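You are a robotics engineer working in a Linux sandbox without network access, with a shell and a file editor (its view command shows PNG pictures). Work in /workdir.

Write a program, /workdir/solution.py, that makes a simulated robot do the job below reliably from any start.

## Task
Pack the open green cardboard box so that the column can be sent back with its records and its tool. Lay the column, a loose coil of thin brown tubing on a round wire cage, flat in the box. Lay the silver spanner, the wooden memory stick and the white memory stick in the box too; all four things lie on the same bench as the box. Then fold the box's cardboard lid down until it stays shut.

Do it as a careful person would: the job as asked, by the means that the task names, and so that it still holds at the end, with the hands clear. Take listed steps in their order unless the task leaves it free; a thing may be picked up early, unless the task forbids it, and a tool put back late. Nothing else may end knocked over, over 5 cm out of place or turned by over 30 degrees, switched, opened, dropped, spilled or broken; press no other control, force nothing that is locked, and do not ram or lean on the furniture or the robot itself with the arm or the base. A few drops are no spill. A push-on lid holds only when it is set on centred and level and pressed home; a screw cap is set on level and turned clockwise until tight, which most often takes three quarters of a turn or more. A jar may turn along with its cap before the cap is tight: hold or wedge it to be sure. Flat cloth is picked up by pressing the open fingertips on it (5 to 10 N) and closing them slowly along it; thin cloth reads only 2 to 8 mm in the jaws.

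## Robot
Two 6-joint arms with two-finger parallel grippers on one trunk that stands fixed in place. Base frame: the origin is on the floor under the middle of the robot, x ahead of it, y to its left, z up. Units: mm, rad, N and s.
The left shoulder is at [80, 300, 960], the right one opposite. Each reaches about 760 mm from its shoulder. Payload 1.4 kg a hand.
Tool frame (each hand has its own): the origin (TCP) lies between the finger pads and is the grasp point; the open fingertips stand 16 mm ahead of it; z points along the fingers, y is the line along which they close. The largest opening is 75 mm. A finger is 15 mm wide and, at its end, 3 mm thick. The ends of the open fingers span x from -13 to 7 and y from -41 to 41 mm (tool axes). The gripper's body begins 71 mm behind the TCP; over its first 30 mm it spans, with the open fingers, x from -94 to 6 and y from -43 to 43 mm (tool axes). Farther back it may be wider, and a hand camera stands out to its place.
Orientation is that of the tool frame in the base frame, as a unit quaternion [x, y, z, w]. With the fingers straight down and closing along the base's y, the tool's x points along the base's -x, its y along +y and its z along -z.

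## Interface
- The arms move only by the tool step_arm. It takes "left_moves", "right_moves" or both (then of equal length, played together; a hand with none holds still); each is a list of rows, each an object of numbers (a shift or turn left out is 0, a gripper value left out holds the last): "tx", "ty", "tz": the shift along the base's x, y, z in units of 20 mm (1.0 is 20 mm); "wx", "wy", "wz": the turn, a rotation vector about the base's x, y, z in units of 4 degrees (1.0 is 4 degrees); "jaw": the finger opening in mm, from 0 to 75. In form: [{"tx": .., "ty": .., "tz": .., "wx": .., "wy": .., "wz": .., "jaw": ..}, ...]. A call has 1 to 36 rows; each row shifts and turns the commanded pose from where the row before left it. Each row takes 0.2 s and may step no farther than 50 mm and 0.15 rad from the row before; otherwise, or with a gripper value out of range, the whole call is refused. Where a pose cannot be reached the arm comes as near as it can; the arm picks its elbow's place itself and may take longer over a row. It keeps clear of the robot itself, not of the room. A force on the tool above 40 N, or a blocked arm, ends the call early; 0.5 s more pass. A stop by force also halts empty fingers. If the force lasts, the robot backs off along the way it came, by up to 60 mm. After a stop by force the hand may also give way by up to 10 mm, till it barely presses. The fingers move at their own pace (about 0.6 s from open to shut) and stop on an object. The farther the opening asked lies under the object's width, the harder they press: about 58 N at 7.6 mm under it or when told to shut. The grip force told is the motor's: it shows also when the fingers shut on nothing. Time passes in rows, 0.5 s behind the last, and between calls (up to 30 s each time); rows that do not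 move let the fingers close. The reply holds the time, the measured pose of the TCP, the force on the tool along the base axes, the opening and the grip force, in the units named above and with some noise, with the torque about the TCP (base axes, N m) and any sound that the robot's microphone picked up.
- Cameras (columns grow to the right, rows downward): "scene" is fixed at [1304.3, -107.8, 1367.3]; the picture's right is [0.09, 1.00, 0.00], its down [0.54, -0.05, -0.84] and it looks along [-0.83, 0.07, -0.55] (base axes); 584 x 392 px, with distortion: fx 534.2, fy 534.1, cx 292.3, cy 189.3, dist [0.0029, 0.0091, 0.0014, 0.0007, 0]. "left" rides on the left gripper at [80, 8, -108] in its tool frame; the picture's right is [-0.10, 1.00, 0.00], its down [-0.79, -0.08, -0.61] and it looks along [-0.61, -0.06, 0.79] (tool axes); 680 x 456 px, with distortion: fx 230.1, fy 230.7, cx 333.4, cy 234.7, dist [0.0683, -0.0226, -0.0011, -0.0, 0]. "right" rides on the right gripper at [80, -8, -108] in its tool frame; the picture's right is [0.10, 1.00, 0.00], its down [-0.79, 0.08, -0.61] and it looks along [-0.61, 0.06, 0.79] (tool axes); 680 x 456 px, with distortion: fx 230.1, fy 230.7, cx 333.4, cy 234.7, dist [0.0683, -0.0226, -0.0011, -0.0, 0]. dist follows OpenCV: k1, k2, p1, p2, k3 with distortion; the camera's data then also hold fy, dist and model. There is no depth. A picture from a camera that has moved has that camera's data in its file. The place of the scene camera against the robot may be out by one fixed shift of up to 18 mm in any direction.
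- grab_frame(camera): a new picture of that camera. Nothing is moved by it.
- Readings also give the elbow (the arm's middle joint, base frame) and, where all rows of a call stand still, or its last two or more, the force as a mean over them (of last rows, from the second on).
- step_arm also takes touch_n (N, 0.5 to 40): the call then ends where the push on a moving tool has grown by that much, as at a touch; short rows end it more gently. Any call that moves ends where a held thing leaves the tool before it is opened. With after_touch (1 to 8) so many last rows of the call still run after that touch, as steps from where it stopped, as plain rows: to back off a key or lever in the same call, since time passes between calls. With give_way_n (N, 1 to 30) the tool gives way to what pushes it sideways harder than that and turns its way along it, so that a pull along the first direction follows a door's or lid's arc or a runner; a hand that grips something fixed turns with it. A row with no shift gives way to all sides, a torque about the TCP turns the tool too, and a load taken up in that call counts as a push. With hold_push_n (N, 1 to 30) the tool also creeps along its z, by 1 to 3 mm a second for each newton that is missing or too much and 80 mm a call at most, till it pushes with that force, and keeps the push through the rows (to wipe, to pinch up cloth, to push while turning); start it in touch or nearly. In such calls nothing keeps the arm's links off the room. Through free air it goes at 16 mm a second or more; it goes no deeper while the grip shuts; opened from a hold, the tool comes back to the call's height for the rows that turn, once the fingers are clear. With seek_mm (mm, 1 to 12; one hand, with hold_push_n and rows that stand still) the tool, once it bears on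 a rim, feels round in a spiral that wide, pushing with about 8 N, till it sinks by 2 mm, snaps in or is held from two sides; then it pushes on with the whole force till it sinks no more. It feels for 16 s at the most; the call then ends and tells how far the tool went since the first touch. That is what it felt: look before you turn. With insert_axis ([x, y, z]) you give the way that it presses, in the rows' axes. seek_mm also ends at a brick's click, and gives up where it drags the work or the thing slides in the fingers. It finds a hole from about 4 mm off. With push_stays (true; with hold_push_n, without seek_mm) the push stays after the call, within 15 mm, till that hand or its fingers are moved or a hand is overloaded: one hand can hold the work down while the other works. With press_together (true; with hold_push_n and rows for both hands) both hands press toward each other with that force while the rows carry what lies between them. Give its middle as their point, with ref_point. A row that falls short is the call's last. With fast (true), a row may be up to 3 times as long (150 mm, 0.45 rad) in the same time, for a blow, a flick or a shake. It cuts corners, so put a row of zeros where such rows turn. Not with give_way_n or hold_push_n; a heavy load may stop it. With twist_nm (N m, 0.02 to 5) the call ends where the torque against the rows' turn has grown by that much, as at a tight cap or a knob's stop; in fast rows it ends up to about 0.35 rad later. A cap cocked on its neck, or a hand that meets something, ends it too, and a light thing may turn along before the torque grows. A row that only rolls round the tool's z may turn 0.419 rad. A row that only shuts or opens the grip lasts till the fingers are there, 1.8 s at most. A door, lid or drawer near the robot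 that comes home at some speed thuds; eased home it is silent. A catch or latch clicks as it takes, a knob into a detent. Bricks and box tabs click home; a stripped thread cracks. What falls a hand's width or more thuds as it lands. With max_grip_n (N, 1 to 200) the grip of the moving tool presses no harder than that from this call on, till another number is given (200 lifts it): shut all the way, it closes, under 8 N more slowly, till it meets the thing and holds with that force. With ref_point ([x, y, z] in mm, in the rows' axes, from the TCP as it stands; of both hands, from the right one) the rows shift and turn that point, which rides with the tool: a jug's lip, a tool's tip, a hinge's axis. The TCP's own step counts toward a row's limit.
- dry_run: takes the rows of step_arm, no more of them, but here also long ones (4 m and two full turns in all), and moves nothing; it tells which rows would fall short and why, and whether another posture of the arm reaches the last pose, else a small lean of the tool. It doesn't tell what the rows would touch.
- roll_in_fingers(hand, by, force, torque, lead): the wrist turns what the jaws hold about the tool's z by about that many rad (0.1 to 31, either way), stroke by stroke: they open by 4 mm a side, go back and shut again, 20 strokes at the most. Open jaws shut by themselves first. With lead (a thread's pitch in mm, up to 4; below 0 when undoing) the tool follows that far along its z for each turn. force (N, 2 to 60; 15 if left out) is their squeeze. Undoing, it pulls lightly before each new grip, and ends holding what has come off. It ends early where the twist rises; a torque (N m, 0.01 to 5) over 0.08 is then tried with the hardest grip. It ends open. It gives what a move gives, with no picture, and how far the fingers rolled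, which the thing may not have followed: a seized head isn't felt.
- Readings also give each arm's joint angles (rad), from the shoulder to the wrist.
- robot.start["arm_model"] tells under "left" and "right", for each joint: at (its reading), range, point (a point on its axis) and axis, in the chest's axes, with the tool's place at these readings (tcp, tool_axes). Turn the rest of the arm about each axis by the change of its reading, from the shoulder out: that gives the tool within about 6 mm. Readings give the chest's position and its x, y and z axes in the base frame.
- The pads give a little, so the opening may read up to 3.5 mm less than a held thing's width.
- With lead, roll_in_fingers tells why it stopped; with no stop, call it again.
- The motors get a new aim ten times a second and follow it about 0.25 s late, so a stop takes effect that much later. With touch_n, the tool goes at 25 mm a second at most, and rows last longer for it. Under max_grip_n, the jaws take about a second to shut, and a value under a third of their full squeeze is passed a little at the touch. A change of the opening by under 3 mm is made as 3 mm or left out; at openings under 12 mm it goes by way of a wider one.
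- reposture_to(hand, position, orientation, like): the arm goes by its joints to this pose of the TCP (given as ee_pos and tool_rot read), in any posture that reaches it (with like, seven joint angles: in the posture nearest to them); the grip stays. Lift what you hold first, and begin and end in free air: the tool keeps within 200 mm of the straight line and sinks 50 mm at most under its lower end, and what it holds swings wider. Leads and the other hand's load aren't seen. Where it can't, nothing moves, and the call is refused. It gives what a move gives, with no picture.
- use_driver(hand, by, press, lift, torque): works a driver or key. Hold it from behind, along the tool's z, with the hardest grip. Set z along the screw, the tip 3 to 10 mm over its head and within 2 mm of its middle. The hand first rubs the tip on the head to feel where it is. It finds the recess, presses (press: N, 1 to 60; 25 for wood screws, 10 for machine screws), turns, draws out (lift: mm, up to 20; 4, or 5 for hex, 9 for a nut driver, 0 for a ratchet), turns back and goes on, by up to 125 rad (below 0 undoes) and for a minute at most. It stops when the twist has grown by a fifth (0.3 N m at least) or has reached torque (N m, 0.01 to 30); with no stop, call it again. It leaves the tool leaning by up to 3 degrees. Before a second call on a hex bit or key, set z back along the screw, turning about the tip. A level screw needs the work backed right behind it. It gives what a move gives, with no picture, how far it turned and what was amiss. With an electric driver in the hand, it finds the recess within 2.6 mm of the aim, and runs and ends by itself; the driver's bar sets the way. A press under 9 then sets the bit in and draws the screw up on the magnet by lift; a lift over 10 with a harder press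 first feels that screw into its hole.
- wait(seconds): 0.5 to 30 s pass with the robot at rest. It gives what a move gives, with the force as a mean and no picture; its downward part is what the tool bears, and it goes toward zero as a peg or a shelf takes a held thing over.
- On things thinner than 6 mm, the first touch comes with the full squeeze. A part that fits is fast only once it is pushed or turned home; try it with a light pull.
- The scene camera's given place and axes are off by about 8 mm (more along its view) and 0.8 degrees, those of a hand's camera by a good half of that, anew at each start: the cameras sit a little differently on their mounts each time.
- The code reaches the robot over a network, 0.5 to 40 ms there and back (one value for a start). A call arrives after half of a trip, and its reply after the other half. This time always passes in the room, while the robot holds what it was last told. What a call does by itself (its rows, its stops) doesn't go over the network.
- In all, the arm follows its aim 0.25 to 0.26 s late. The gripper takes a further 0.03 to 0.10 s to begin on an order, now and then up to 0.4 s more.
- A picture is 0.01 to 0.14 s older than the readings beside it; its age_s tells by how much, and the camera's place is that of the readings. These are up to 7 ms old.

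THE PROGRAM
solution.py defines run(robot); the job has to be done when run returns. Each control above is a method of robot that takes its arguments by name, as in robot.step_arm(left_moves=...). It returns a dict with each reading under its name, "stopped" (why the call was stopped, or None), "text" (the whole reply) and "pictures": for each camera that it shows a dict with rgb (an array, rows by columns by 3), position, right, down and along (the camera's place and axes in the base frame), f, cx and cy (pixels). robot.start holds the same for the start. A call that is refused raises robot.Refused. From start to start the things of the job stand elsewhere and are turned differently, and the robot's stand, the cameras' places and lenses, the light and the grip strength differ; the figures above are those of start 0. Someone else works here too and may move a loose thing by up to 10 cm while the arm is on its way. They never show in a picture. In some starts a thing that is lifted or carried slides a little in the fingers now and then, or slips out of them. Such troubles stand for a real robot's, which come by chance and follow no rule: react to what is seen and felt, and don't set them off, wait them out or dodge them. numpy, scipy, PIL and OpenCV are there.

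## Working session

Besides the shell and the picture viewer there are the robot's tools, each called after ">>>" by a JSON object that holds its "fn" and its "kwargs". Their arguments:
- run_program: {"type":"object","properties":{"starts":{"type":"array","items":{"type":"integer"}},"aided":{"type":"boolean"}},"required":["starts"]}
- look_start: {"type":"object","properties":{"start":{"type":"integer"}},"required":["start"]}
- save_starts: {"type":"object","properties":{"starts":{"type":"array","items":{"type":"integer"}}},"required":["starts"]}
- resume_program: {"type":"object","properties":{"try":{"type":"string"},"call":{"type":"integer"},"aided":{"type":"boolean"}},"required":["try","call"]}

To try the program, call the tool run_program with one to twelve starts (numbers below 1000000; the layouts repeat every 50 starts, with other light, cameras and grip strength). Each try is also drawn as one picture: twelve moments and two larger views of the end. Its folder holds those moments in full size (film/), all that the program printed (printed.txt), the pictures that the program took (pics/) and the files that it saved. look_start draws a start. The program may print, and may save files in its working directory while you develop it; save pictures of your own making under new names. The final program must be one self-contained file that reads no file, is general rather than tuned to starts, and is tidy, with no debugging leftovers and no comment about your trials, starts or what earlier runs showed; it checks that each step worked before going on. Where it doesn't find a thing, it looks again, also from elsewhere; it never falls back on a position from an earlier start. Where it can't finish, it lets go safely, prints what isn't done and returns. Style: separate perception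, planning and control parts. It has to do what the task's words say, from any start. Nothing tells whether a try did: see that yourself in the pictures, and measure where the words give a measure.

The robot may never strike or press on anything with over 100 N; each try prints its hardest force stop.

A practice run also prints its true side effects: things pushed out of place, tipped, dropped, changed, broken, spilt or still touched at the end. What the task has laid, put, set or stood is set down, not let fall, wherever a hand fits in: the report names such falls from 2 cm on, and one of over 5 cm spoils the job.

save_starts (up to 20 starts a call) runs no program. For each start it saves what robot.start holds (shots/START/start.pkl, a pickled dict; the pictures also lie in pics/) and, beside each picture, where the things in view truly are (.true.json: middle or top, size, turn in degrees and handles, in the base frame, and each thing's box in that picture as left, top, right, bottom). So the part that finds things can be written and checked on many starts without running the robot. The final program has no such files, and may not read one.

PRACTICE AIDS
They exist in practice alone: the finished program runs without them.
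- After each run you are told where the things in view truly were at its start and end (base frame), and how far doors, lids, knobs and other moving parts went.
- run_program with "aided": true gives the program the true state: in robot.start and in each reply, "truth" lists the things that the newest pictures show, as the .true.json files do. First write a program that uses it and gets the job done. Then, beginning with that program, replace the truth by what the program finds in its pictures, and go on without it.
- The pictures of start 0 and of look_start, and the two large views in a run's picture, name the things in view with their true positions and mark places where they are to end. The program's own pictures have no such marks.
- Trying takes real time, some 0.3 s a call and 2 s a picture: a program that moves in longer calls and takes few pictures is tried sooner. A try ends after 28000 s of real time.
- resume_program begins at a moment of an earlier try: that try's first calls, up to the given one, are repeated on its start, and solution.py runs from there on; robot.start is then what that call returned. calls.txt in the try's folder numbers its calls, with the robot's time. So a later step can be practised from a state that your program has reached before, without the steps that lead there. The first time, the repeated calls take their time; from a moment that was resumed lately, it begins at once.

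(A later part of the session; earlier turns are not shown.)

```bash
cd /workdir; cat src/d2_things.py src/d4_eyes.py src/e_clear.py src/f_path.py
```

```text
# ======================================================================================
# Perception: the things
# ======================================================================================

BENCH_AREA = np.array([[260.0, -600.0], [800.0, 620.0]])
ORANGE, WHITE, METAL, PLAIN = range(4)  # what a spot may look like


def ramp(values, zero, one):
    return np.clip((values - zero) / (one - zero), 0, 1)


def patch(x0, x1, y0, y1, step=3.5):
    return corners(np.linspace(x0, x1, int((x1 - x0) / step) + 1), np.linspace(y0, y1, int((y1 - y0) / step) + 1), [0])[:, :2]


def arc(radius, count, x=0.0):
    angles = np.arange(count) * 2 * np.pi / count
    return np.column_stack([x + radius * np.cos(angles), radius * np.sin(angles)])


def border(x0, x1, half):
    """Strips just outside the long sides and the back of a stick's body."""
    return [patch(x0, x1, half + 2, half + 6), patch(x0, x1, -half - 6, -half - 2), patch(x0 - 6, x0 - 2, -half, half)]


@dataclass(frozen=True)
class Template:
    """How a thing looks from above: parts (look, weight, points), and strips round it that do not have its look."""
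    height: float
    parts: list
    strips: list
    threshold: float


TEMPLATES = {
    COLUMN: Template(17, [(ORANGE, 0.25, np.vstack([arc(r, 48)[k * 12:k * 12 + 12] for r in (72, 74, 76)])) for k in range(4)],
                     [arc(40, 24), arc(105, 48)], 0.35),
    SPANNER: Template(4, [(METAL, 0.25, patch(-52, -2, -3, 3, 3)), (METAL, 0.25, patch(2, 50, -3, 3, 3)),
                          (METAL, 0.25, arc(5.5, 8, -62)), (METAL, 0.25, np.vstack([patch(52, 64, y, y) for y in (-7, 7)]))],
                      [patch(-48, 42, 8, 12, 4), patch(-48, 42, -12, -8, 4), patch(-82, -75, -4, 4), patch(75, 82, -4, 4)], 0.4),
    WOODEN_STICK: Template(9, [(ORANGE, 0.45, patch(-30, -8, -8.5, 8.5)), (ORANGE, 0.45, patch(-4, 18, -8.5, 8.5)),
                               (METAL, 0.1, patch(23, 31, -4, 4))], border(-32, 20, 10.5) + [patch(24, 28, -10, 10)], 0.5),
    WHITE_STICK: Template(7, [(WHITE, 0.375, patch(-21, -8, -8, 8, 3)), (WHITE, 0.375, patch(-5, 8, -8, 8, 3)),
                              (METAL, 0.25, patch(12, 21, -4.5, 4.5, 3))], border(-22.5, 9.5, 9.5) + [patch(25, 29, -8, 8)], 0.35),
}


def card_solids(box):
    """The box's four walls and its lid, a little thickened."""
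    (origin, rot, low, high), lid = box_solids(box)
    solids = [(*lid[:2], lid[2] - 3, lid[3] + 3)]
    for axis, end in np.ndindex(2, 2):
        bounds = np.array([low - 3, high + 3])
        bounds[1 - end, axis] = bounds[end, axis] + (CARD + 6) * (1 - 2 * end)
        solids.append((origin, rot, *bounds))
    return solids


def local_median(values, seen, size):
    """The median round each spot, with unseen spots filled from the nearest seen ones."""
    nearest = ndimage.distance_transform_edt(~seen[::4, ::4], return_distances=False, return_indices=True)
    coarse = ndimage.median_filter(values[::4, ::4][tuple(nearest)], size // 4 | 1, mode="nearest")
    return cv2.resize(coarse, None, fx=4, fy=4)[:values.shape[0], :values.shape[1]]


class TopView:
    """What some views show of a level plane: how much each spot has of each look. Rows run along x."""

    STEP = 1.5

    def __init__(self, views, box, area, height):
        self.low = area[0]
        xs, ys = (np.arange(a, b, self.STEP, dtype=np.float32) for a, b in area.T)
        self.points = np.stack([*np.meshgrid(xs, ys, indexing="ij"), np.full((len(xs), len(ys)), height, np.float32)], -1)
        looks, weights = np.zeros((len(xs), len(ys), 4), np.float32), np.zeros((len(xs), len(ys)), np.float32)
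        for view in views:
            local, eye = view.local(self.points), view.pose[0]
            pixels = view.lens.project(local)
            seen = view.lens.sees(pixels) & (local[..., 2] > 30) & (sample(view.hidden, pixels) == 0)
            for solid in card_solids(box):
                seen[seen] = ~rays_hit(solid, eye, self.points[seen], 1)
            if seen[::4, ::4].sum() > 20:
                weight = seen * (view.lens.focal[0] * (eye[2] - height) / np.sum(local ** 2, -1)) ** 2
                looks += weight[..., None] * self.looks_of(sample(view.colour, pixels), seen)
                weights += weight
        self.seen = weights > 0
        self.maps = np.dstack([looks / np.maximum(weights, 1e-9)[..., None], self.seen]).astype(np.float32)

    def looks_of(self, colour, seen):
        red, green, blue = np.moveaxis(cv2.GaussianBlur(colour, (0, 0), 0.7), -1, 0)
        light, tint = np.log(0.3 * red + 0.6 * green + 0.1 * blue + 0.03), (blue - 0.75 * green - 0.25 * red) / (green + 0.05)
        ground_light, ground_tint = (local_median(values, seen, int(66 / self.STEP)) for values in (light, tint))
        lighter, bluer = light - ground_light, tint - ground_tint
        in_box = ramp(local_median((green - red) / (green + 0.03), seen, int(66 / self.STEP)), 0.1, 0.2)
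        on_bench = ramp(ground_light, -0.9, -0.6) * ramp(ground_tint, 0.035, 0.02)
        orange = ramp((red - blue) / (red + blue + 0.05), 0.06, 0.22) * (red > 1.1 * green)
        grey = ramp(tint, 0.16, 0.1) * ramp(tint, -0.12, -0.06) * ramp(np.abs(red - green) / (green + 0.05), 0.2, 0.1)
        white = np.clip(bluer / 0.045 + np.clip(lighter / 0.2, -1.2, 0.8), 0, 1) * grey * ramp(light, -1.5, -1.0)
        metal = np.clip(np.maximum(np.abs(lighter) / 0.25, bluer / 0.05) - 0.15, 0, 1) * grey
        plain = ramp(np.abs(bluer) * (1 - 0.6 * in_box), 0.05, 0.02) * ramp(np.abs(lighter + 0.1), 0.6, 0.25)
        return np.dstack([orange, white, metal, plain * np.maximum(on_bench, in_box)])

    def read(self, look, points, poses):
        """For each pose (x, y, yaw): the mean look over those of the points that are seen, and their share."""
        world = points @ transposed(turn(2, poses[:, 2])[:, :2, :2]) + poses[:, None, :2]
        pixels = ((world - self.low) / self.STEP)[..., ::-1].astype(np.float32)
        value, seen = (cv2.remap(np.ascontiguousarray(self.maps[..., k]), pixels, None, cv2.INTER_LINEAR).mean(1) for k in (look, -1))
        return value / np.maximum(seen, 0.3), seen

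    def scores(self, template, poses):
        parts, shares = np.array([self.read(look, points, poses) for look, _, points in template.parts]).transpose(1, 0, 2)
        weights = np.array([weight for _, weight, _ in template.parts])
        main = [k for k, part in enumerate(template.parts) if part[1] == weights.max()]
        strips = np.array([self.read(template.parts[0][0], points, poses)[0] for points in template.strips])
        score = 0.7 * weights @ parts + 0.3 * parts[main].min(0) - 0.7 * strips.mean(0) - 0.3 * strips.max(0)
        plain = np.sort([self.read(PLAIN, points, poses)[0] for points in template.strips], axis=0)
        score *= 0.5 + 0.5 * plain[-1] if template.parts[0][0] == ORANGE else ramp(0.15 * plain[0] + 0.85 * plain[1:].mean(0), 0.2, 0.85)
        return score * np.minimum(weights @ shares / 0.7, 1)

    def blank(self, thing):
        """Takes a thing that is known out of the maps."""
        self.maps[thing_distance(replace(thing, centre=thing.centre + 50 * UP), self.points) < 6] = 0

    def find(self, kind, rng):
        """The pose (x, y, yaw) at which the maps are most like the thing, and its score."""
        template = TEMPLATES[kind]
        look = self.maps[..., template.parts[0][0]]
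        if kind is COLUMN:
            spots, yaws = self.points[::4, ::4].reshape(-1, 3), [0]
        else:
            merit = (cv2.GaussianBlur(look, (0, 0), 2) * cv2.blur(self.maps[..., PLAIN], (25, 25)))[::3, ::3].ravel()
            spots, yaws = self.points[::3, ::3].reshape(-1, 3)[np.argsort(-merit)[:1200]], np.arange(36) * 10 * DEG
        poses = np.vstack([spots * [1, 1, 0] + [0, 0, yaw] for yaw in yaws])
        scores = np.concatenate([self.scores(template, poses[k:k + 20000]) for k in range(0, len(poses), 20000)])
        found = []
        for _ in range(3):
            first = poses[np.argmax(scores)]
            span = np.array([10, 10, 15 * DEG])
            found.append(refine(lambda trial: -self.scores(template, trial), first[None], first - span, first + span, rng, rounds=7))
            scores[(np.linalg.norm(poses[:, :2] - first[:2], axis=1) < 25) & (np.cos(poses[:, 2] - first[2]) > 0)] = -1
        pose, cost = min(found, key=lambda pair: pair[1])
        return pose, -cost


def find_thing(kind, views, box, area, known, rng):
    """The thing of this kind in an area, or None; and its score. Known things are not taken for it."""
    template = TEMPLATES[kind]
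    top = TopView(views, box, area, BENCH_Z + template.height)
    for other in known:
        top.blank(other)
    pose, score = top.find(kind, rng)
    ground = FLOOR_Z if box.holds(pose) else BENCH_Z
    return Thing(kind, np.array([*pose[:2], ground + kind.size[2] / 2]), pose[2]) if score > template.threshold else None, score


class Eyes:
    """Turns pictures into calibrated views, and keeps track of the box."""

    def __init__(self, start):
        self.calibration = Calibration(start)
        self.whites = {}
        self.mount_known = set()

    @property
    def box(self):
        return self.calibration.box

    def view(self, camera, picture, reading):
        white = bench_colour(picture)
        if white is not None or camera not in self.whites:
            self.whites[camera] = np.percentile(picture["rgb"], 95, axis=(0, 1)).astype(np.float32) if white is None else white
        poses = {hand: read_pose(reading, hand) for hand in HANDS}
        if camera in HANDS:
            poses[camera] = chained(told_pose(picture), inverted(self.calibration.mounts[camera]))
        angles = {hand: self.calibration.nominal[hand].inverse(*poses[hand])[0] for hand in HANDS}
        view = View(camera, picture, self.whites[camera], angles, {hand: reading[hand + "_gripper_width"] for hand in HANDS})
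        if camera in HANDS and camera not in self.mount_known:
            fit = self.calibration.fit_fingers(view)
            if fit.good and fit.share > 0.65:
                self.calibration.adopt(fit)
                self.mount_known.add(camera)
        view.pose = self.calibration.camera_pose(view)
        for hand in HANDS:
            kin, q = self.calibration.kinematics(hand), angles[hand] + self.calibration.offsets(hand)
            if hand == camera:
                p, rot = kin.forward(q)
                view.hide_solids([solid @ rot.T + p for solid in hand_solids(view.jaws[hand])], 4 if hand in self.mount_known else 12)
            else:
                centres, radii = arm_balls(kin, q, hand_balls(view.jaws[hand]))
                view.hide_balls(centres, radii + 8)
        return view

    def settle(self, view, fit):
        """Takes a fit over if it is good, and gives the view its best pose."""
        if fit.good:
            self.calibration.adopt(fit)
        view.pose = self.calibration.camera_pose(view, fit.state if fit.good else None)
        return fit.good

    def follow_box(self, view):
        """Whether the view shows the box where it is thought to be."""
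        return self.settle(view, self.calibration.fit_box(view))

    def find_box(self, view, guesses):
        """Whether the view shows the box near one of the guesses."""
        fits = [self.calibration.fit_box(view, guess) for guess in guesses]
        return self.settle(view, max(fits, key=lambda fit: fit.good * fit.count * fit.share))


# ======================================================================================
# Planning: clearance
# ======================================================================================

BEAM_FRONT, BEAM_TOP = 150.0, 905.0      # the beam that carries the arms
# Balls (x, y, z, radius) that fill the hand, in the tool frame; a finger's y counts from its pad.
FINGER_BALLS = np.array(
    [(x, 1.5, 13.5, 2.5) for x in (4, -3)] + [(x, 3, 2, 3.5) for x in (3, -5, -12)]
    + [(x, 5, -12, 6) for x in (1, -10, -20)] + [(x, 8, -28, 9) for x in (-2, -18, -34)]
    + [(-4, 13, -44, 12), (-28, 11, -44, 11), (-52, 9, -46, 10)]
    + [(-7, 18, -58, 14), (-34, 14, -58, 12), (-60, 11, -58, 11), (-85, 9, -58, 9)], float)
BODY_BALLS = np.array(
    [(x, y, -76, 13) for x in (-84, -58, -30, -4) for y in (-33, 33)]
    + [(x, y, -74, 13) for x in (-84, -4) for y in (-11, 11)] + [(-44, 0, -74, 16)]
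    + [(-80, y, -102, 17) for y in (-15, 15)] + [(-44, 0, z, 31) for z in (-105, -130, -155, -180)]
    + [(x, 0, -114, 8) for x in (-4, 12, 28, 44, 60)] + [(72, 0, -114, 11), (86, 0, -114, 20)], float)
# Balls on the arm's links: (joint that they start from, link whose axes they use, x, y, z, radius).
LINK_BALLS = ([(0, 0, 0, 0, z, 42) for z in (90, 150, 210, 264)]
              + [(1, 1, -58 + 0.24 * z, 0, z, 37) for z in (30, 70, 110, 150, 185, 220)]
              + [(2, 2, 0, y, 0, 35) for y in (-14, 14)]
              + [(3, 2, x, 0, z, r) for x in (-48, -80) for z, r in ((0, 36), (-32, 28))])


def hand_balls(jaw):
    fingers = FINGER_BALLS + [0, jaw / 2, 0, 0]
    return np.vstack([fingers, fingers * [1, -1, 1, 1], BODY_BALLS])


def thing_balls(kind):
    """Balls that fill a thing, in its own frame."""
    length, width, height = kind.size
    if kind is COLUMN:
        radius = (CAGE_OUTER - CAGE_INNER) / 2
        return np.array([((CAGE_OUTER - radius) * np.cos(a), (CAGE_OUTER - radius) * np.sin(a), z, radius)
                         for a in np.arange(28) * 2 * np.pi / 28 for z in (radius - height / 2, height / 2 - radius)])
    radius = height / 2
    return np.array([(x, y, 0, radius) for y in (radius - width / 2, width / 2 - radius)
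                     for x in np.linspace(radius - length / 2, length / 2 - radius, int(length / 20) + 2)])


def arm_balls(kinematics, q, tool_balls):
    """Centres (..., n, 3) and radii (n) of the balls of a whole arm; the tool's come first."""
    places, rotations = kinematics.chain(q)
    tool = tool_balls[:, :3] @ transposed(rotations[-1]) + places[-1][..., None, :]
    links = np.stack([places[j] + rotations[k] @ np.array(ball[:3], float) for j, k, *ball in LINK_BALLS], -2)
    return np.concatenate([tool, links], -2), np.r_[tool_balls[:, 3], [ball[-1] for ball in LINK_BALLS]]


def outside(*gaps):
    """Signed distance to a solid that is bounded along axes at right angles, from the gap on each."""
    return np.sqrt(sum(np.maximum(g, 0) ** 2 for g in gaps)) + np.minimum(np.maximum.reduce(gaps), 0)


def wall_distance(box, points):
    x, y, z = np.moveaxis(box.local(points), -1, 0)
    middle = BOX_HALF - CARD / 2
    return outside(np.abs(outside(np.abs(x) - middle[0], np.abs(y) - middle[1])) - CARD / 2, z - RIM_Z)


def lid_distance(box, points, angle=None):
    origin, rot = box.lid_frame(angle)
    x, y, z = np.moveaxis((points - origin) @ rot, -1, 0)
    return outside(np.abs(x) - BOX_HALF[0], np.abs(y - LID_LENGTH / 2) - LID_LENGTH / 2, np.abs(z) - CARD / 2)


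def thing_distance(thing, points):
    x, y, z = np.moveaxis((points - thing.centre) @ thing.frame[1], -1, 0)
    length, width, height = thing.kind.size
    if thing.kind is COLUMN:
        radial = np.hypot(x, y)
        return outside(np.maximum(radial - CAGE_OUTER, CAGE_INNER - radial), z - height / 2)
    return outside(np.abs(x) - length / 2, np.abs(y) - width / 2, z - height / 2)


@dataclass
class World:
    """What one arm has to keep clear of."""
    box: Box
    things: list
    other_arm: tuple = None             # centres and radii of its balls

    def distance(self, points, lid=True):
        """To everything but the bench and the box's floor."""
        nearest = wall_distance(self.box, points)
        if lid:
            nearest = np.minimum(nearest, lid_distance(self.box, points))
        for thing in self.things:
            nearest = np.minimum(nearest, thing_distance(thing, points))
        beam = outside(points[..., 0] - BEAM_FRONT, points[..., 2] - BEAM_TOP)
        return np.minimum(nearest, beam)

    def other_arm_distance(self, points):
        centres, radii = self.other_arm
        squares = (points ** 2).sum(-1)[..., None] - 2 * points @ centres.T + (centres ** 2).sum(-1)
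        return (np.sqrt(np.maximum(squares, 0)) - radii).min(-1)


class Body:
    """An arm in its world, with a given opening and what it holds."""

    def __init__(self, kinematics, world, jaw, load=None):
        self.kinematics, self.world = kinematics, world
        self.balls = hand_balls(jaw) if load is None else np.vstack([hand_balls(jaw), load])

    def gaps(self, q):
        centres, radii = arm_balls(self.kinematics, q, self.balls)
        gaps = np.minimum(self.world.distance(centres), centres[..., 2] - FLOOR_Z)
        gaps[..., ::3] = np.minimum(gaps[..., ::3], self.world.other_arm_distance(centres[..., ::3, :]) - 30)
        return gaps - radii

    def clearance(self, q):
        return self.gaps(q).min(-1)


# ======================================================================================
# Planning: paths
# ======================================================================================

JOINT_REACH = np.array([550.0, 500.0, 380.0, 260.0, 200.0, 130.0])    # mm that the hand sweeps per rad


def sweep(dq):
    return np.linalg.norm(dq * JOINT_REACH, axis=-1)


def resample(path, step=None, count=None):
    along = np.r_[0, np.cumsum(sweep(np.diff(path, axis=0)) + 1e-6)]
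    at = np.linspace(0, along[-1], count or int(along[-1] / step) + 2)
    return np.column_stack([np.interp(at, along, joint) for joint in path.T])


def connect(body, start, goal, margin, rng, tries=400):
    """A path that keeps the margin, by two random trees that grow toward each other."""
    kin = body.kinematics
    low = np.maximum(kin.low + 0.05, np.minimum(start, goal) - [0.5, 0.9, 0.6, 1.2, 1.0, 1.5])
    high = np.minimum(kin.high - 0.05, np.maximum(start, goal) + [0.5, 0.3, 1.0, 0.8, 1.0, 1.5])

    def grow(tree, target):
        nodes, parents = tree
        near = int(np.argmin(sweep(np.array(nodes) - target)))
        line = resample(np.array([nodes[near], target]), 9)[1:]
        blocked = np.flatnonzero(body.clearance(line) < margin)
        free = line[:blocked[0]] if len(blocked) else line
        for q in free[::-5][::-1]:
            nodes.append(q)
            parents.append(near)
            near = len(nodes) - 1
        return len(free) > 0, len(blocked) == 0

    def branch(tree):
        nodes, parents = tree
        index, line = len(nodes) - 1, []
        while index >= 0:
            line.append(nodes[index])
            index = parents[index]
        return line

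    trees = ([start], [-1]), ([goal], [-1])
    if grow(trees[0], goal)[1]:
        return np.array([start, goal])
    for attempt in range(tries):
        own, other = trees[attempt % 2], trees[1 - attempt % 2]
        target = rng.uniform(low, high)
        if attempt % 4 < 2:
            target = own[0][rng.integers(len(own[0]))] + rng.normal(size=6) * 70 / JOINT_REACH
        if grow(own, np.clip(target, kin.low + 0.05, kin.high - 0.05))[0] and grow(other, own[0][-1])[1]:
            return np.array(branch(trees[0])[::-1] + branch(trees[1]))
    return None


def relax(body, path, margin, wanted=45.0, rounds=120):
    """Shortens a path like a rubber band while it is pushed off whatever is near."""
    kin = body.kinematics
    probes = np.vstack([np.zeros(6), np.diag(0.5 / JOINT_REACH)])

    def strain(q):
        near = np.maximum(wanted - body.gaps(q), 0) / wanted
        return 40 * (near ** 6).sum(-1) ** 0.5 + 300 * np.maximum(0.25 - kin.room(q), 0) ** 2

    for level in (70, 35, 18):
        count = int(np.clip(sweep(np.diff(path, axis=0)).sum() / level, 4, 44))
        for _ in range(rounds // 3):
            trial = resample(path, count=count)
            value = strain(trial[1:-1, None] + probes)
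            push = (value[:, :1] - value[:, 1:]) / 0.5
            spacing = sweep(trial[1] - trial[0])
            pull = (trial[:-2] + trial[2:] - 2 * trial[1:-1]) * JOINT_REACH
            step = 0.35 * pull + np.clip(push * spacing ** 2 / 150, -3, 3)
            moved = trial.copy()
            moved[1:-1] = np.clip(trial[1:-1] + step / JOINT_REACH, kin.low + 0.03, kin.high - 0.03)
            if body.clearance(resample(moved, 9)).min() < margin:
                moved = trial + 0.3 * (moved - trial)
                if body.clearance(resample(moved, 9)).min() < margin:
                    break
            path = moved
    return path


def plan_path(body, start, goal, rng):
    """Joint angles from start to goal, as clear of everything as can be had; None if there is no way."""
    ends = body.clearance(np.array([start, goal])).min()
    for margin in (20, 12, 7, 3):
        margin = min(margin, ends - 2)
        path = connect(body, start, goal, margin, rng)
        if path is not None:
            return relax(body, shorten(body, path, margin), margin - 1)
    return None


def shorten(body, path, margin):
    kept, index = [path[0]], 0
    while index < len(path) - 1:
        index = next((j for j in range(len(path) - 1, index + 1, -1)
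                      if body.clearance(resample(path[[index, j]], 9)).min() >= margin), index + 1)
        kept.append(path[index])
    return np.array(kept)
```

```bash
cd /workdir; cat src/g_grasp.py src/h_lid.py dev/exp_base.py dev/exp5.py dev/feas.py dev/build.sh; rm dev/cal1.pkl
```

```text
# ======================================================================================
# Planning: how to take a thing and where to lay it
# ======================================================================================

HOVER = 40.0                            # the last stretch to a thing or to the floor is straight
PINCH = np.array([1.0, 0.0, 12.0])      # where the fingertips meet a flat thing, in the tool frame


def shortfall(value, wanted):
    """A cost that is 0 from the wanted value on, 30 at zero, and steep below."""
    return 30 * (np.maximum(wanted - value, 0) / wanted) ** 2 + 30 * np.maximum(-value, 0) / wanted


def tip_depth(rot, jaw):
    """How far the lowest corner of the fingertips is below the TCP."""
    return np.max(-rot[..., 2, :] @ corners((-5, 6), (-jaw / 2 - 2, jaw / 2 + 2), (FINGER_TIP,)).T, -1)


def way_out(rot):
    """The direction in which the hand comes to a place and leaves it."""
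    return unit(UP - 0.35 * rot[..., 2])


def pose_cost(kinematics, world, poses, jaw, ground, budget):
    """The cost of being near joint limits and obstacles in poses (position, rotation) of shape (k, n, ...)."""
    q, room = kinematics.solve(*poses)
    cost = shortfall(room.min(0), 0.25)
    worth = cost < budget
    centres, radii = arm_balls(kinematics, q[:, worth], hand_balls(jaw))
    above = np.where(radii > 8, centres[..., 2] - ground, np.inf)
    gaps = np.minimum(world.distance(centres), above + 4) - radii
    cost[worth] += shortfall(gaps.min((0, 2)), 20)
    cost[~worth] += 150
    return cost


def with_hover(p, rot):
    return np.array([p, p + HOVER * way_out(rot)]), np.array([rot, rot])


def grasp_pose(thing, choice):
    """Choices (heading, pitch, roll, offset) as tool poses, and the thing's pose in the tool frame after the grip."""
    heading, pitch, roll, offset = np.moveaxis(choice, -1, 0)
    kind, rot = thing.kind, tool_rotation(heading, pitch, roll)
    level = transposed(tool_rotation(0.0, pitch))
    if kind is COLUMN:
        to_wall = np.where(offset < 0, -1, 1)[..., None] * np.array([0, (CAGE_INNER + CAGE_OUTER) / 2, 0]) + 2 * UP
        return (thing.centre + rotate(turn(2, heading), to_wall), rot), (-rotate(level, to_wall), level)
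    along = (kind.grip_at + kind.grip_range * offset)[..., None] * np.array([1.0, 0, 0])
    p = thing.centre + along @ thing.frame[1].T - rot @ PINCH
    p[..., 2] = BENCH_Z + tip_depth(rot, kind.grip_width)
    to_pinch = (p + rot @ PINCH - thing.centre) * UP + along
    squared = level @ turn(2, np.pi * (np.cos(heading - thing.yaw) < 0))
    return (p, rot), (PINCH - rotate(squared, to_pinch), squared)


def grasp_cost(kinematics, world, thing, choice):
    heading, pitch, roll, offset = choice.T
    kind = thing.kind
    if kind is COLUMN:
        cost = (roll / DEG) ** 2 / 3 + (pitch / DEG - 15) ** 2 / 400
    else:
        skew = wrap(2 * (heading - thing.yaw)) / 2
        cost = (roll / DEG) ** 2 / 14 + (skew / DEG) ** 2 / 70 + (pitch / DEG - 5) ** 2 / 400 + 3 * offset ** 2
    return cost + pose_cost(kinematics, world, with_hover(*grasp_pose(thing, choice)[0]), kind.opening, BENCH_Z, 60 - cost)


def lay_pose(box, kind, hold, choice):
    """Choices (x, y, heading, pitch, roll) as tool poses at which the thing or a finger meets the box's floor.

    Pitch and roll are the thing's. Also returns the thing's poses, and how far its centre has yet to settle."""
    x, y, heading, pitch, roll = np.moveaxis(choice, -1, 0)
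    thing_rot = turn(2, heading) @ turn(0, roll) @ turn(1, pitch)
    rot = thing_rot @ transposed(hold[1])
    slope = np.abs(thing_rot[..., 2, :]) * kind.size / 2
    centre = box.world(np.stack([x, y, 0 * x], -1))
    thing_depth = slope[..., 2] + (np.hypot if kind is COLUMN else np.add)(slope[..., 0], slope[..., 1])
    finger_depth = tip_depth(rot, kind.grip_width) + rotate(rot, hold[0])[..., 2]
    centre[..., 2] = FLOOR_Z + np.maximum(thing_depth, finger_depth)
    return (centre - rotate(rot, hold[0]), rot), (centre, thing_rot), centre[..., 2] - FLOOR_Z - kind.size[2] / 2


def lay_cost(kinematics, world, kind, hold, choice):
    pose, (centre, thing_rot), settle = lay_pose(world.box, kind, hold, choice)
    cost = 0.3 * settle + settle ** 2 / (60 if kind is COLUMN else 25) + (choice[:, 3:] ** 2).sum(1) * 20
    balls = thing_balls(kind)[::2 if kind is COLUMN else 1]
    points = balls[:, :3] @ transposed(thing_rot) + centre[:, None]
    gaps = (BOX_HALF - CARD - np.abs(world.box.local(points)[..., :2])).min(-1)
    for other in world.things:
        gaps = np.minimum(gaps, thing_distance(replace(other, centre=other.centre + 50 * UP), points))
    cost += shortfall((gaps - balls[:, 3]).min(1), 14)
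    return cost + pose_cost(kinematics, world, with_hover(*pose), kind.grip_width + 14, FLOOR_Z, 70 - cost)


def lay_bounds(kind, slot=None):
    span = BOX_HALF - CARD - min(kind.size[:2]) / 2
    low, high = [*-span, -np.pi, -0.45, -0.6], [*span, np.pi, 0.45, 0.6]
    if slot is not None:
        low[0], high[0] = np.array(slot) * span[0]
    return low, high


GRASP_BOUNDS = [-np.pi, -25 * DEG, -25 * DEG, -1], [np.pi, 55 * DEG, 25 * DEG, 1]


@dataclass
class Transfer:
    grasp: np.ndarray
    lay: np.ndarray
    grasp_cost: float
    lay_cost: float

    @property
    def cost(self):
        return self.grasp_cost + self.lay_cost


def plan_transfer(kinematics, world, thing, rng, slot=None, seed=None):
    """A grasp and a place on the box's floor that suit each other; slot bounds the place along the box, from -1 to 1."""
    def costs(choice):
        hold = grasp_pose(thing, choice[:, :4])[1]
        return grasp_cost(kinematics, world, thing, choice[:, :4]), lay_cost(kinematics, world, thing.kind, hold, choice[:, 4:])

    low, high = (a + b for a, b in zip(GRASP_BOUNDS, lay_bounds(thing.kind, slot)))
    grasps = rng.uniform(*GRASP_BOUNDS, (4000, 4))
    grasps = grasps[np.argsort(grasp_cost(kinematics, world, thing, grasps))[:60]]
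    lays = rng.uniform(low[4:], high[4:], (12000, 5))
    lays[:, 3:] *= rng.random((len(lays), 1))
    starts = np.hstack([grasps[rng.integers(len(grasps), size=len(lays))], lays])
    if seed is not None:
        starts[0] = np.r_[seed.grasp, seed.lay]
    best = refine(lambda choice: sum(costs(choice)), starts, low, high, rng)[0]
    return Transfer(best[:4], best[4:], *(float(part[0]) for part in costs(best[None])))


# ======================================================================================
# Planning: how to handle the lid
# ======================================================================================

LID_WIDE, LID_LET_GO = 98 * DEG, 8 * DEG
LID_APPROACH, LID_OPENING = 50.0, 40.0
ACROSS_LID = np.array([[0, 0, 1], [1, 0, 0], [0, 1, 0]], float)     # the tool closes along the lid's normal


def between(first, last, share):
    return Box(*(a + share * (b - a) for a, b in zip(astuple(first), astuple(last))))


def lid_pose(box, choice):
    """Choices (place round the edge, inset, spin, flip, tilt, twist) as tool poses with the lid between the fingers."""
    place, inset, spin, flip, tilt, twist = np.moveaxis(choice, -1, 0)
    x = np.clip(place * 3, -1, 1) * (BOX_HALF[0] - inset)
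    y = LID_LENGTH - inset - np.maximum(np.abs(place) * 3 - 1, 0) * 75
    origin, lid = box.lid_frame()
    rot = lid @ turn(2, spin) @ ACROSS_LID @ turn(2, np.pi * (flip < 0)) @ turn(0, tilt) @ turn(2, twist)
    return np.stack([x, y, 0 * x], -1) @ lid.T + origin - 4 * rot[..., 2], rot


def backed_off(pose, by=LID_APPROACH):
    return pose[0] - by * pose[1][..., 2], pose[1]


def lid_gaps(kinematics, world, q, jaw):
    """The fingers' least gap to the lid, the fingers' to all else, and that of the rest of the arm."""
    count = 2 * len(FINGER_BALLS)
    centres, radii = arm_balls(kinematics, q, hand_balls(0.0))
    centres[:, :count] += (np.repeat([0.5, -0.5], count // 2) * jaw[:, None])[..., None] * kinematics.forward(q)[1][:, None, :, 1]
    to_lid = lid_distance(world.box, centres) - radii
    to_rest = np.minimum(world.distance(centres, lid=False), centres[..., 2] - BENCH_Z) - radii
    return to_lid[:, :count].min(1), to_rest[:, :count].min(1), np.minimum(to_lid, to_rest)[:, count:].min(1)


def steps_cost(kinematics, steps, cost, budget=90):
    """Adds the worst cost over steps (world, pose, opening, gap wanted between fingers and lid, and all else)."""
    solved = [kinematics.solve(*pose) for _, pose, *_ in steps]
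    q, room = (np.array(part) for part in zip(*solved))
    cost = cost + shortfall(room.min(0), 0.25) + 40 * np.maximum(np.abs(np.diff(q, axis=0)).max((0, 2)) - 0.6, 0)
    worth = cost < budget
    worst = np.zeros(worth.sum())
    for (world, _, jaw, lid_gap, other_gap), angles in zip(steps, q):
        to_lid, to_rest, arm = lid_gaps(kinematics, world, angles[worth], np.broadcast_to(jaw, cost.shape)[worth])
        here = shortfall(to_rest, other_gap) + shortfall(arm, 25)
        worst = np.maximum(worst, here + (shortfall(to_lid, lid_gap) if lid_gap else 0))
    cost[worth] += worst
    cost[~worth] += 200
    return cost


def plan_carry(kinematics, world, goal, rng):
    """A grip on the lid's edge by which the hand can bring box and lid to the goal, and its cost."""
    worlds = [replace(world, box=between(world.box, goal, share)) for share in np.linspace(0, 1, 4)]

    def cost(choice):
        poses = [lid_pose(each.box, choice) for each in worlds]
        steps = [(each, pose, LID_OPENING, 0, 15) for each, pose in zip(worlds, poses)]
        steps = [(worlds[0], backed_off(poses[0]), LID_OPENING, 0, 15), *steps, (worlds[-1], backed_off(poses[-1]), LID_OPENING, 0, 15)]
        grip = (poses[0][0] - world.box.lid_frame()[0]) @ world.box.lid_frame()[1]
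        left_inside = (backed_off(poses[0], LID_APPROACH - FINGER_TIP)[0] - world.box.lid_frame()[0]) @ world.box.lid_frame()[1]
        return steps_cost(kinematics, steps, grip[:, 1] / 25 + shortfall(-lid_inset(left_inside), 8))

    low, high = [-1, 16, -np.pi, -1, 0, 0], [1, 16, np.pi, 1, 0, 0]
    return refine(cost, rng.uniform(low, high, (2500, 6)), low, high, rng, rounds=7)


def lid_inset(local):
    """How far inside the lid's side edges and free edge points in its frame are."""
    return np.minimum(BOX_HALF[0] - np.abs(local[..., 0]), LID_LENGTH - local[..., 1])


def swing_steps(box, angle, choice, count):
    """Choices (flip, then place, inset, spin, tilt, twist, opening at the start and at the end) as (box, pose, opening)."""
    steps = []
    for share in np.linspace(0, 1, count):
        now = choice[..., 1:7] + share * (choice[..., 7:] - choice[..., 1:7])
        there = replace(box, lid=box.lid + share * (angle - box.lid))
        steps.append((there, lid_pose(there, np.concatenate([now[..., :3], choice[..., :1], now[..., 3:5]], -1)), now[..., 5]))
    return steps


def plan_swing(kinematics, world, angle, rng):
    """How the open fingers, one on either side of the lid, can lead it down; and the cost of that."""
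    def cost(choice):
        folds = swing_steps(world.box, angle, choice, 6)
        hold = np.inf
        for box, (p, rot), jaw in folds:
            origin, lid = box.lid_frame()
            for side in (0.5, -0.5):
                tip = p + 12 * rot[..., 2] + side * jaw[:, None] * rot[..., 1]
                hold = np.minimum(hold, lid_inset((tip - origin) @ lid))
        steps = [(replace(world, box=box), pose, jaw, 5, 5) for box, pose, jaw in folds]
        first, last = steps[0], steps[-1]
        steps = [(first[0], backed_off(first[1]), first[2], 8, 10), *steps,
                 (last[0], backed_off(last[1]), last[2], 5, 5)]
        ends = [(backed_off(pose, LID_APPROACH - FINGER_TIP)[0] - box.lid_frame()[0]) @ box.lid_frame()[1] for box, pose, _ in (folds[0], folds[-1])]
        out = -np.maximum(*map(lid_inset, ends))
        wander = np.abs(choice[:, 1] - choice[:, 7])
        return steps_cost(kinematics, steps, shortfall(hold, 18) + shortfall(out, 5) + 30 * wander ** 2 + choice[:, 6] / 30 + choice[:, 12] / 10)

    low, high = [-1, 10, -4, -0.9, -0.9, 14], [1, 35, 1, 0.9, 0.9, 75]
    low, high = np.r_[-1, low, low], np.r_[1, high, high]
    samples = rng.uniform(low, high, (20000, 13))
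    samples[:, 7] = np.clip(samples[:, 1] + rng.normal(size=len(samples)) * 0.1, -1, 1)
    for spin, place in ((3, 1), (9, 7)):
        samples[:, spin] = -np.pi / 2 * (1 + np.clip(samples[:, place] * 3, -1, 1)) + rng.normal(size=len(samples)) * 0.6
    samples[:, [4, 5, 10, 11]] *= rng.random((len(samples), 1))
    return refine(cost, np.clip(samples, low, high), low, high, rng, rounds=22, shrink=0.88)


import pickle,time
NAMES={COLUMN:'capillary column',SPANNER:'10 mm spanner',WOODEN_STICK:'wooden memory stick',WHITE_STICK:'white memory stick'}
np.set_printoptions(precision=1,suppress=True)
def tdict(r): return {t['name']+('T' if 'top' in t else ''):t for t in r['truth']}
def true_world(th):
    l=th['column box lid']; 
    b=th.get('column box')
    if b is None:
        yaw=np.arctan2(-l['axis'][1],-l['axis'][0]); c=np.array(l['pivot'][:2])-107.5*np.array([-np.sin(yaw),np.cos(yaw)])
    else: yaw=b['yaw']*DEG;c=b['centre']
    box=Box(c[0],c[1],yaw,l['now']*DEG)
    T={k:Thing(k,np.array(th[n]['centre'],float),(th[n]['yaw']+(90 if 'stick' in n else 0))*DEG) for k,n in NAMES.items() if n in th}
    return box,T
class X:
    def __init__(s,robot):
        s.robot=robot;s.r=robot.start;s.th=tdict(s.r);s.box,s.T=true_world(s.th)
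        s.K={h:Kinematics(s.r['arm_model'][h],np.array(s.r['chest position'])) for h in HANDS}
        s.cmd={h:s.pose(h) for h in HANDS};s.rng=np.random.default_rng(0);s.log=[]
    def pose(s,h): return np.array(s.r[h+'_ee_pos']),Rotation.from_quat(s.r[h+'_tool_rot']).as_matrix()
    def q(s,h): return s.K[h].inverse(*s.pose(h))[0]
    def body(s,h,jaw=None,load=None,things=None):
        o='left' if h=='right' else 'right'
        return Body(s.K[h],World(s.box,list(s.T.values()) if things is None else things,arm_balls(s.K[o],s.q(o),BODY_BALLS[[0,7,15,17,25]]+[0,0,0,25])),s.r[h+'_gripper_width'] if jaw is None else jaw,load)
    def poses(s,h,P,R,jaw=None,**kw):
        rows=[];p0,R0=s.cmd[h]
        for p,r in zip(P,R):
            row=dict(zip(['tx','ty','tz','wx','wy','wz'],map(float,[*(p-p0)/20,*log_rot(r@R0.T)/DEG/4])))
            if jaw is not None: row['jaw']=jaw
            rows.append(row);p0,R0=p,r
        for i in range(0,len(rows),36):
            s.r=s.robot.step_arm(**{h+'_moves':rows[i:i+36]},**kw);s.th.update(tdict(s.r))
            if s.r['stopped']:
                print('  stopped',s.r['stopped']);s.cmd[h]=s.pose(h);return False
        s.cmd[h]=(p0,R0);return True
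    def line(s,h,p,R=None,step=10,jaw=None,**kw):
        p0,R0=s.cmd[h];R=R0 if R is None else R;w=log_rot(R@R0.T)
        n=int(max(np.linalg.norm(p-p0)/step,np.linalg.norm(w)/0.08))+1;t=np.arange(1,n+1)[:,None]/n
        return s.poses(h,p0+t*(p-p0),exp_rot(t*w)@R0,jaw,**kw)
    def goto(s,h,p,R,jaw=None,**kw):
        q,room=s.K[h].solve(np.array(p,float),R);assert room>0,room
        b=s.body(h,jaw,**kw);path=plan_path(b,s.K[h].inverse(*s.cmd[h])[0],q,s.rng)
        path=resample(path,17)
        return s.poses(h,*s.K[h].forward(path[1:]),jaw)
    def pic(s,*cams):
        for c in cams:
            g=s.robot.grab_frame(camera=c);s.th.update(tdict(g));s.log.append((c,g['pictures'][c],{k:v for k,v in s.r.items() if k not in('pictures','text')},dict(s.th)))
    def say(s,h,tag=''):
        l=s.th['column box lid']
        print(tag,'p',s.pose(h)[0],'err',s.pose(h)[0]-s.cmd[h][0],'F',s.r[h+'_ft_force'],'w',s.r[h+'_gripper_width'],'lid',l['now'],l['pivot'])
    def save(s): pickle.dump((s.log,s.robot.start),open('log.pkl','wb'))
def run(robot):
    x=X(robot);rng=x.rng;data=[]
    h='right';k=x.K[h];n=0
    def rec(tag,dq): data.append((tag,k.inverse(*x.cmd[h])[0],x.q(h),dq,np.array(x.r[h+'_ft_force'])))
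    while n<14:
        p=np.array([rng.uniform(380,700),-rng.uniform(280,480),rng.uniform(830,900)])
        R=tool_rotation(rng.uniform(-1.5,1.5),rng.uniform(-.1,.8),rng.uniform(-.2,.2))
        q,room=k.solve(np.array([p,p+[0,0,40]]),np.array([R,R]))
        if room.min()<.2 or x.body(h,75).clearance(q).min()<40: continue
        n+=1
        x.goto(h,p+[0,0,40],R,jaw=75);rec('goto',None)
        x.line(h,p,step=8);rec('down',q[0]-q[1])
        x.line(h,p);rec('still',None)
        for i in range(3):
            e=q[0]-x.q(h);qc=k.inverse(*x.cmd[h])[0]+e
            x.line(h,*k.forward(qc));rec('corr%d'%i,e)
            data[-1]+=(q[0],)
        x.line(h,x.cmd[h][0]+[0,0,40],step=8);rec('up',q[1]-q[0])
    pickle.dump((data,robot.start),open('log.pkl','wb'))
    print(x.r['text'])
from lib import *
from truth import *
import time,sys
NAMES={COLUMN:'capillary column',SPANNER:'10 mm spanner',WOODEN_STICK:'wooden memory stick',WHITE_STICK:'white memory stick'}
def true_world(th):
    l=th['column box lid']; 
    b=th.get('column box')
    if b is None:
        yaw=np.arctan2(-l['axis'][1],-l['axis'][0]); c=np.array(l['pivot'][:2])-107.5*np.array([-np.sin(yaw),np.cos(yaw)])
    else: yaw=b['yaw']*DEG;c=b['centre']
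    box=Box(c[0],c[1],yaw,l['now']*DEG)
    T={k:Thing(k,np.array(th[n]['centre'],float),(th[n]['yaw']+(90 if 'stick' in n else 0))*DEG) for k,n in NAMES.items() if n in th}
    return box,T
def kins(d): return {h:Kinematics(d['arm_model'][h],np.array(d['chest position'])) for h in HANDS}
def cem(cost,lo,hi,rng,n=1500,it=10,n0=20000):
    X=rng.uniform(lo,hi,(n0,len(lo)));c=cost(X)
    for i in range(it):
        k=np.argsort(c)[:60];X,c=X[k],c[k]
        Y=np.clip(X[rng.integers(len(X),size=n)]+rng.normal(size=(n,len(lo)))*(hi-lo)*0.12*0.75**i*(rng.random((n,len(lo)))<.6),lo,hi)
        X=np.vstack([X,Y]);c=np.r_[c,cost(Y)]
    k=np.argmin(c);return X[k],c[k]
def col_eval(kin,box,col,X,detail=False):
    # pick: heading, side, pitch ; place: bx,by,heading,dp,dr
    side=np.sign(X[:,1]+1e-9)
    R=tool_rotation(X[:,0],X[:,2]); yv=R[:,:,1]
    p=col.centre+side[:,None]*74*yv+[0,0,2]
    inv=transposed(R); oc=rotate(inv,col.centre-p); oR=inv
    Ro=turn(2,X[:,5])@turn(0,X[:,7])@turn(1,X[:,6])@turn(2,-X[:,0])
    c=box.world(np.c_[X[:,3],X[:,4],0*X[:,3]]); c[:,2]=FLOOR_Z+17+84*np.sqrt(1-Ro[:,2,2]**2)
    R2=Ro@R; p2=c-rotate(R2,oc)
    q1,r1=kin.solve(p,R);q2,r2=kin.solve(p2,R2);q3,r3=kin.solve(p2+[0,0,50],R2)
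    room=np.minimum(np.minimum(r1,r2),r3)
    ok=room>0.1; cl=np.full(len(X),-100.)+np.minimum(room,0)*100
    w=World(box,[])
    hb=hand_balls(40)
    def f(q,fl):
        C,r=arm_balls(kin,q,hb); d=(w.distance(C)-r).min(-1); return np.minimum(d,(C[...,2]-r-fl)[:,16*2:].min(-1))
    c1=f(q1[ok],750);c2=np.minimum(f(q2[ok],753),f(q3[ok],753))
    cw=np.minimum(147-84-abs(X[ok,3]),104.5-84-abs(X[ok,4]))+8
    cl[ok]=np.minimum(np.minimum(c1,c2),cw)
    tilt=np.hypot(X[:,6],X[:,7])/DEG
    if detail: return cl,tilt
    return -np.minimum(cl,22)+0.6*tilt
if __name__=='__main__':
  for s in range(40):
    d=start(s);box,T=true_world(truth(s));K=kins(d);rng=np.random.default_rng(0);t=time.time()
    out=f'{s} box {box.x:.0f},{box.y:.0f},{box.yaw/DEG:.0f}: '
    for a,b in((-55,-40),(-15,15),(40,55)):
        lo=np.array([-2.5,-1,-.3,a,-14,-3,-.2,-.2]);hi=np.array([2.5,1,.9,b,14,2,.2,.2])
        x,c=cem(lambda X:col_eval(K['left'],box,T[COLUMN],X),lo,hi,rng,500,8,10000)
        cl,tilt=col_eval(K['left'],box,T[COLUMN],x[None],True)
        out+=f'| cl {cl[0]:.0f} tilt {tilt[0]:.0f} pitch {x[2]/DEG:.0f} '
    print(out,round(time.time()-t,1),flush=True)
#!/bin/bash
cd /workdir; cat src/[a-z]*.py > dev/lib.py
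if [ -n "$1" ]; then cat dev/lib.py $1 > solution.py; else cp dev/lib.py solution.py; fi
```

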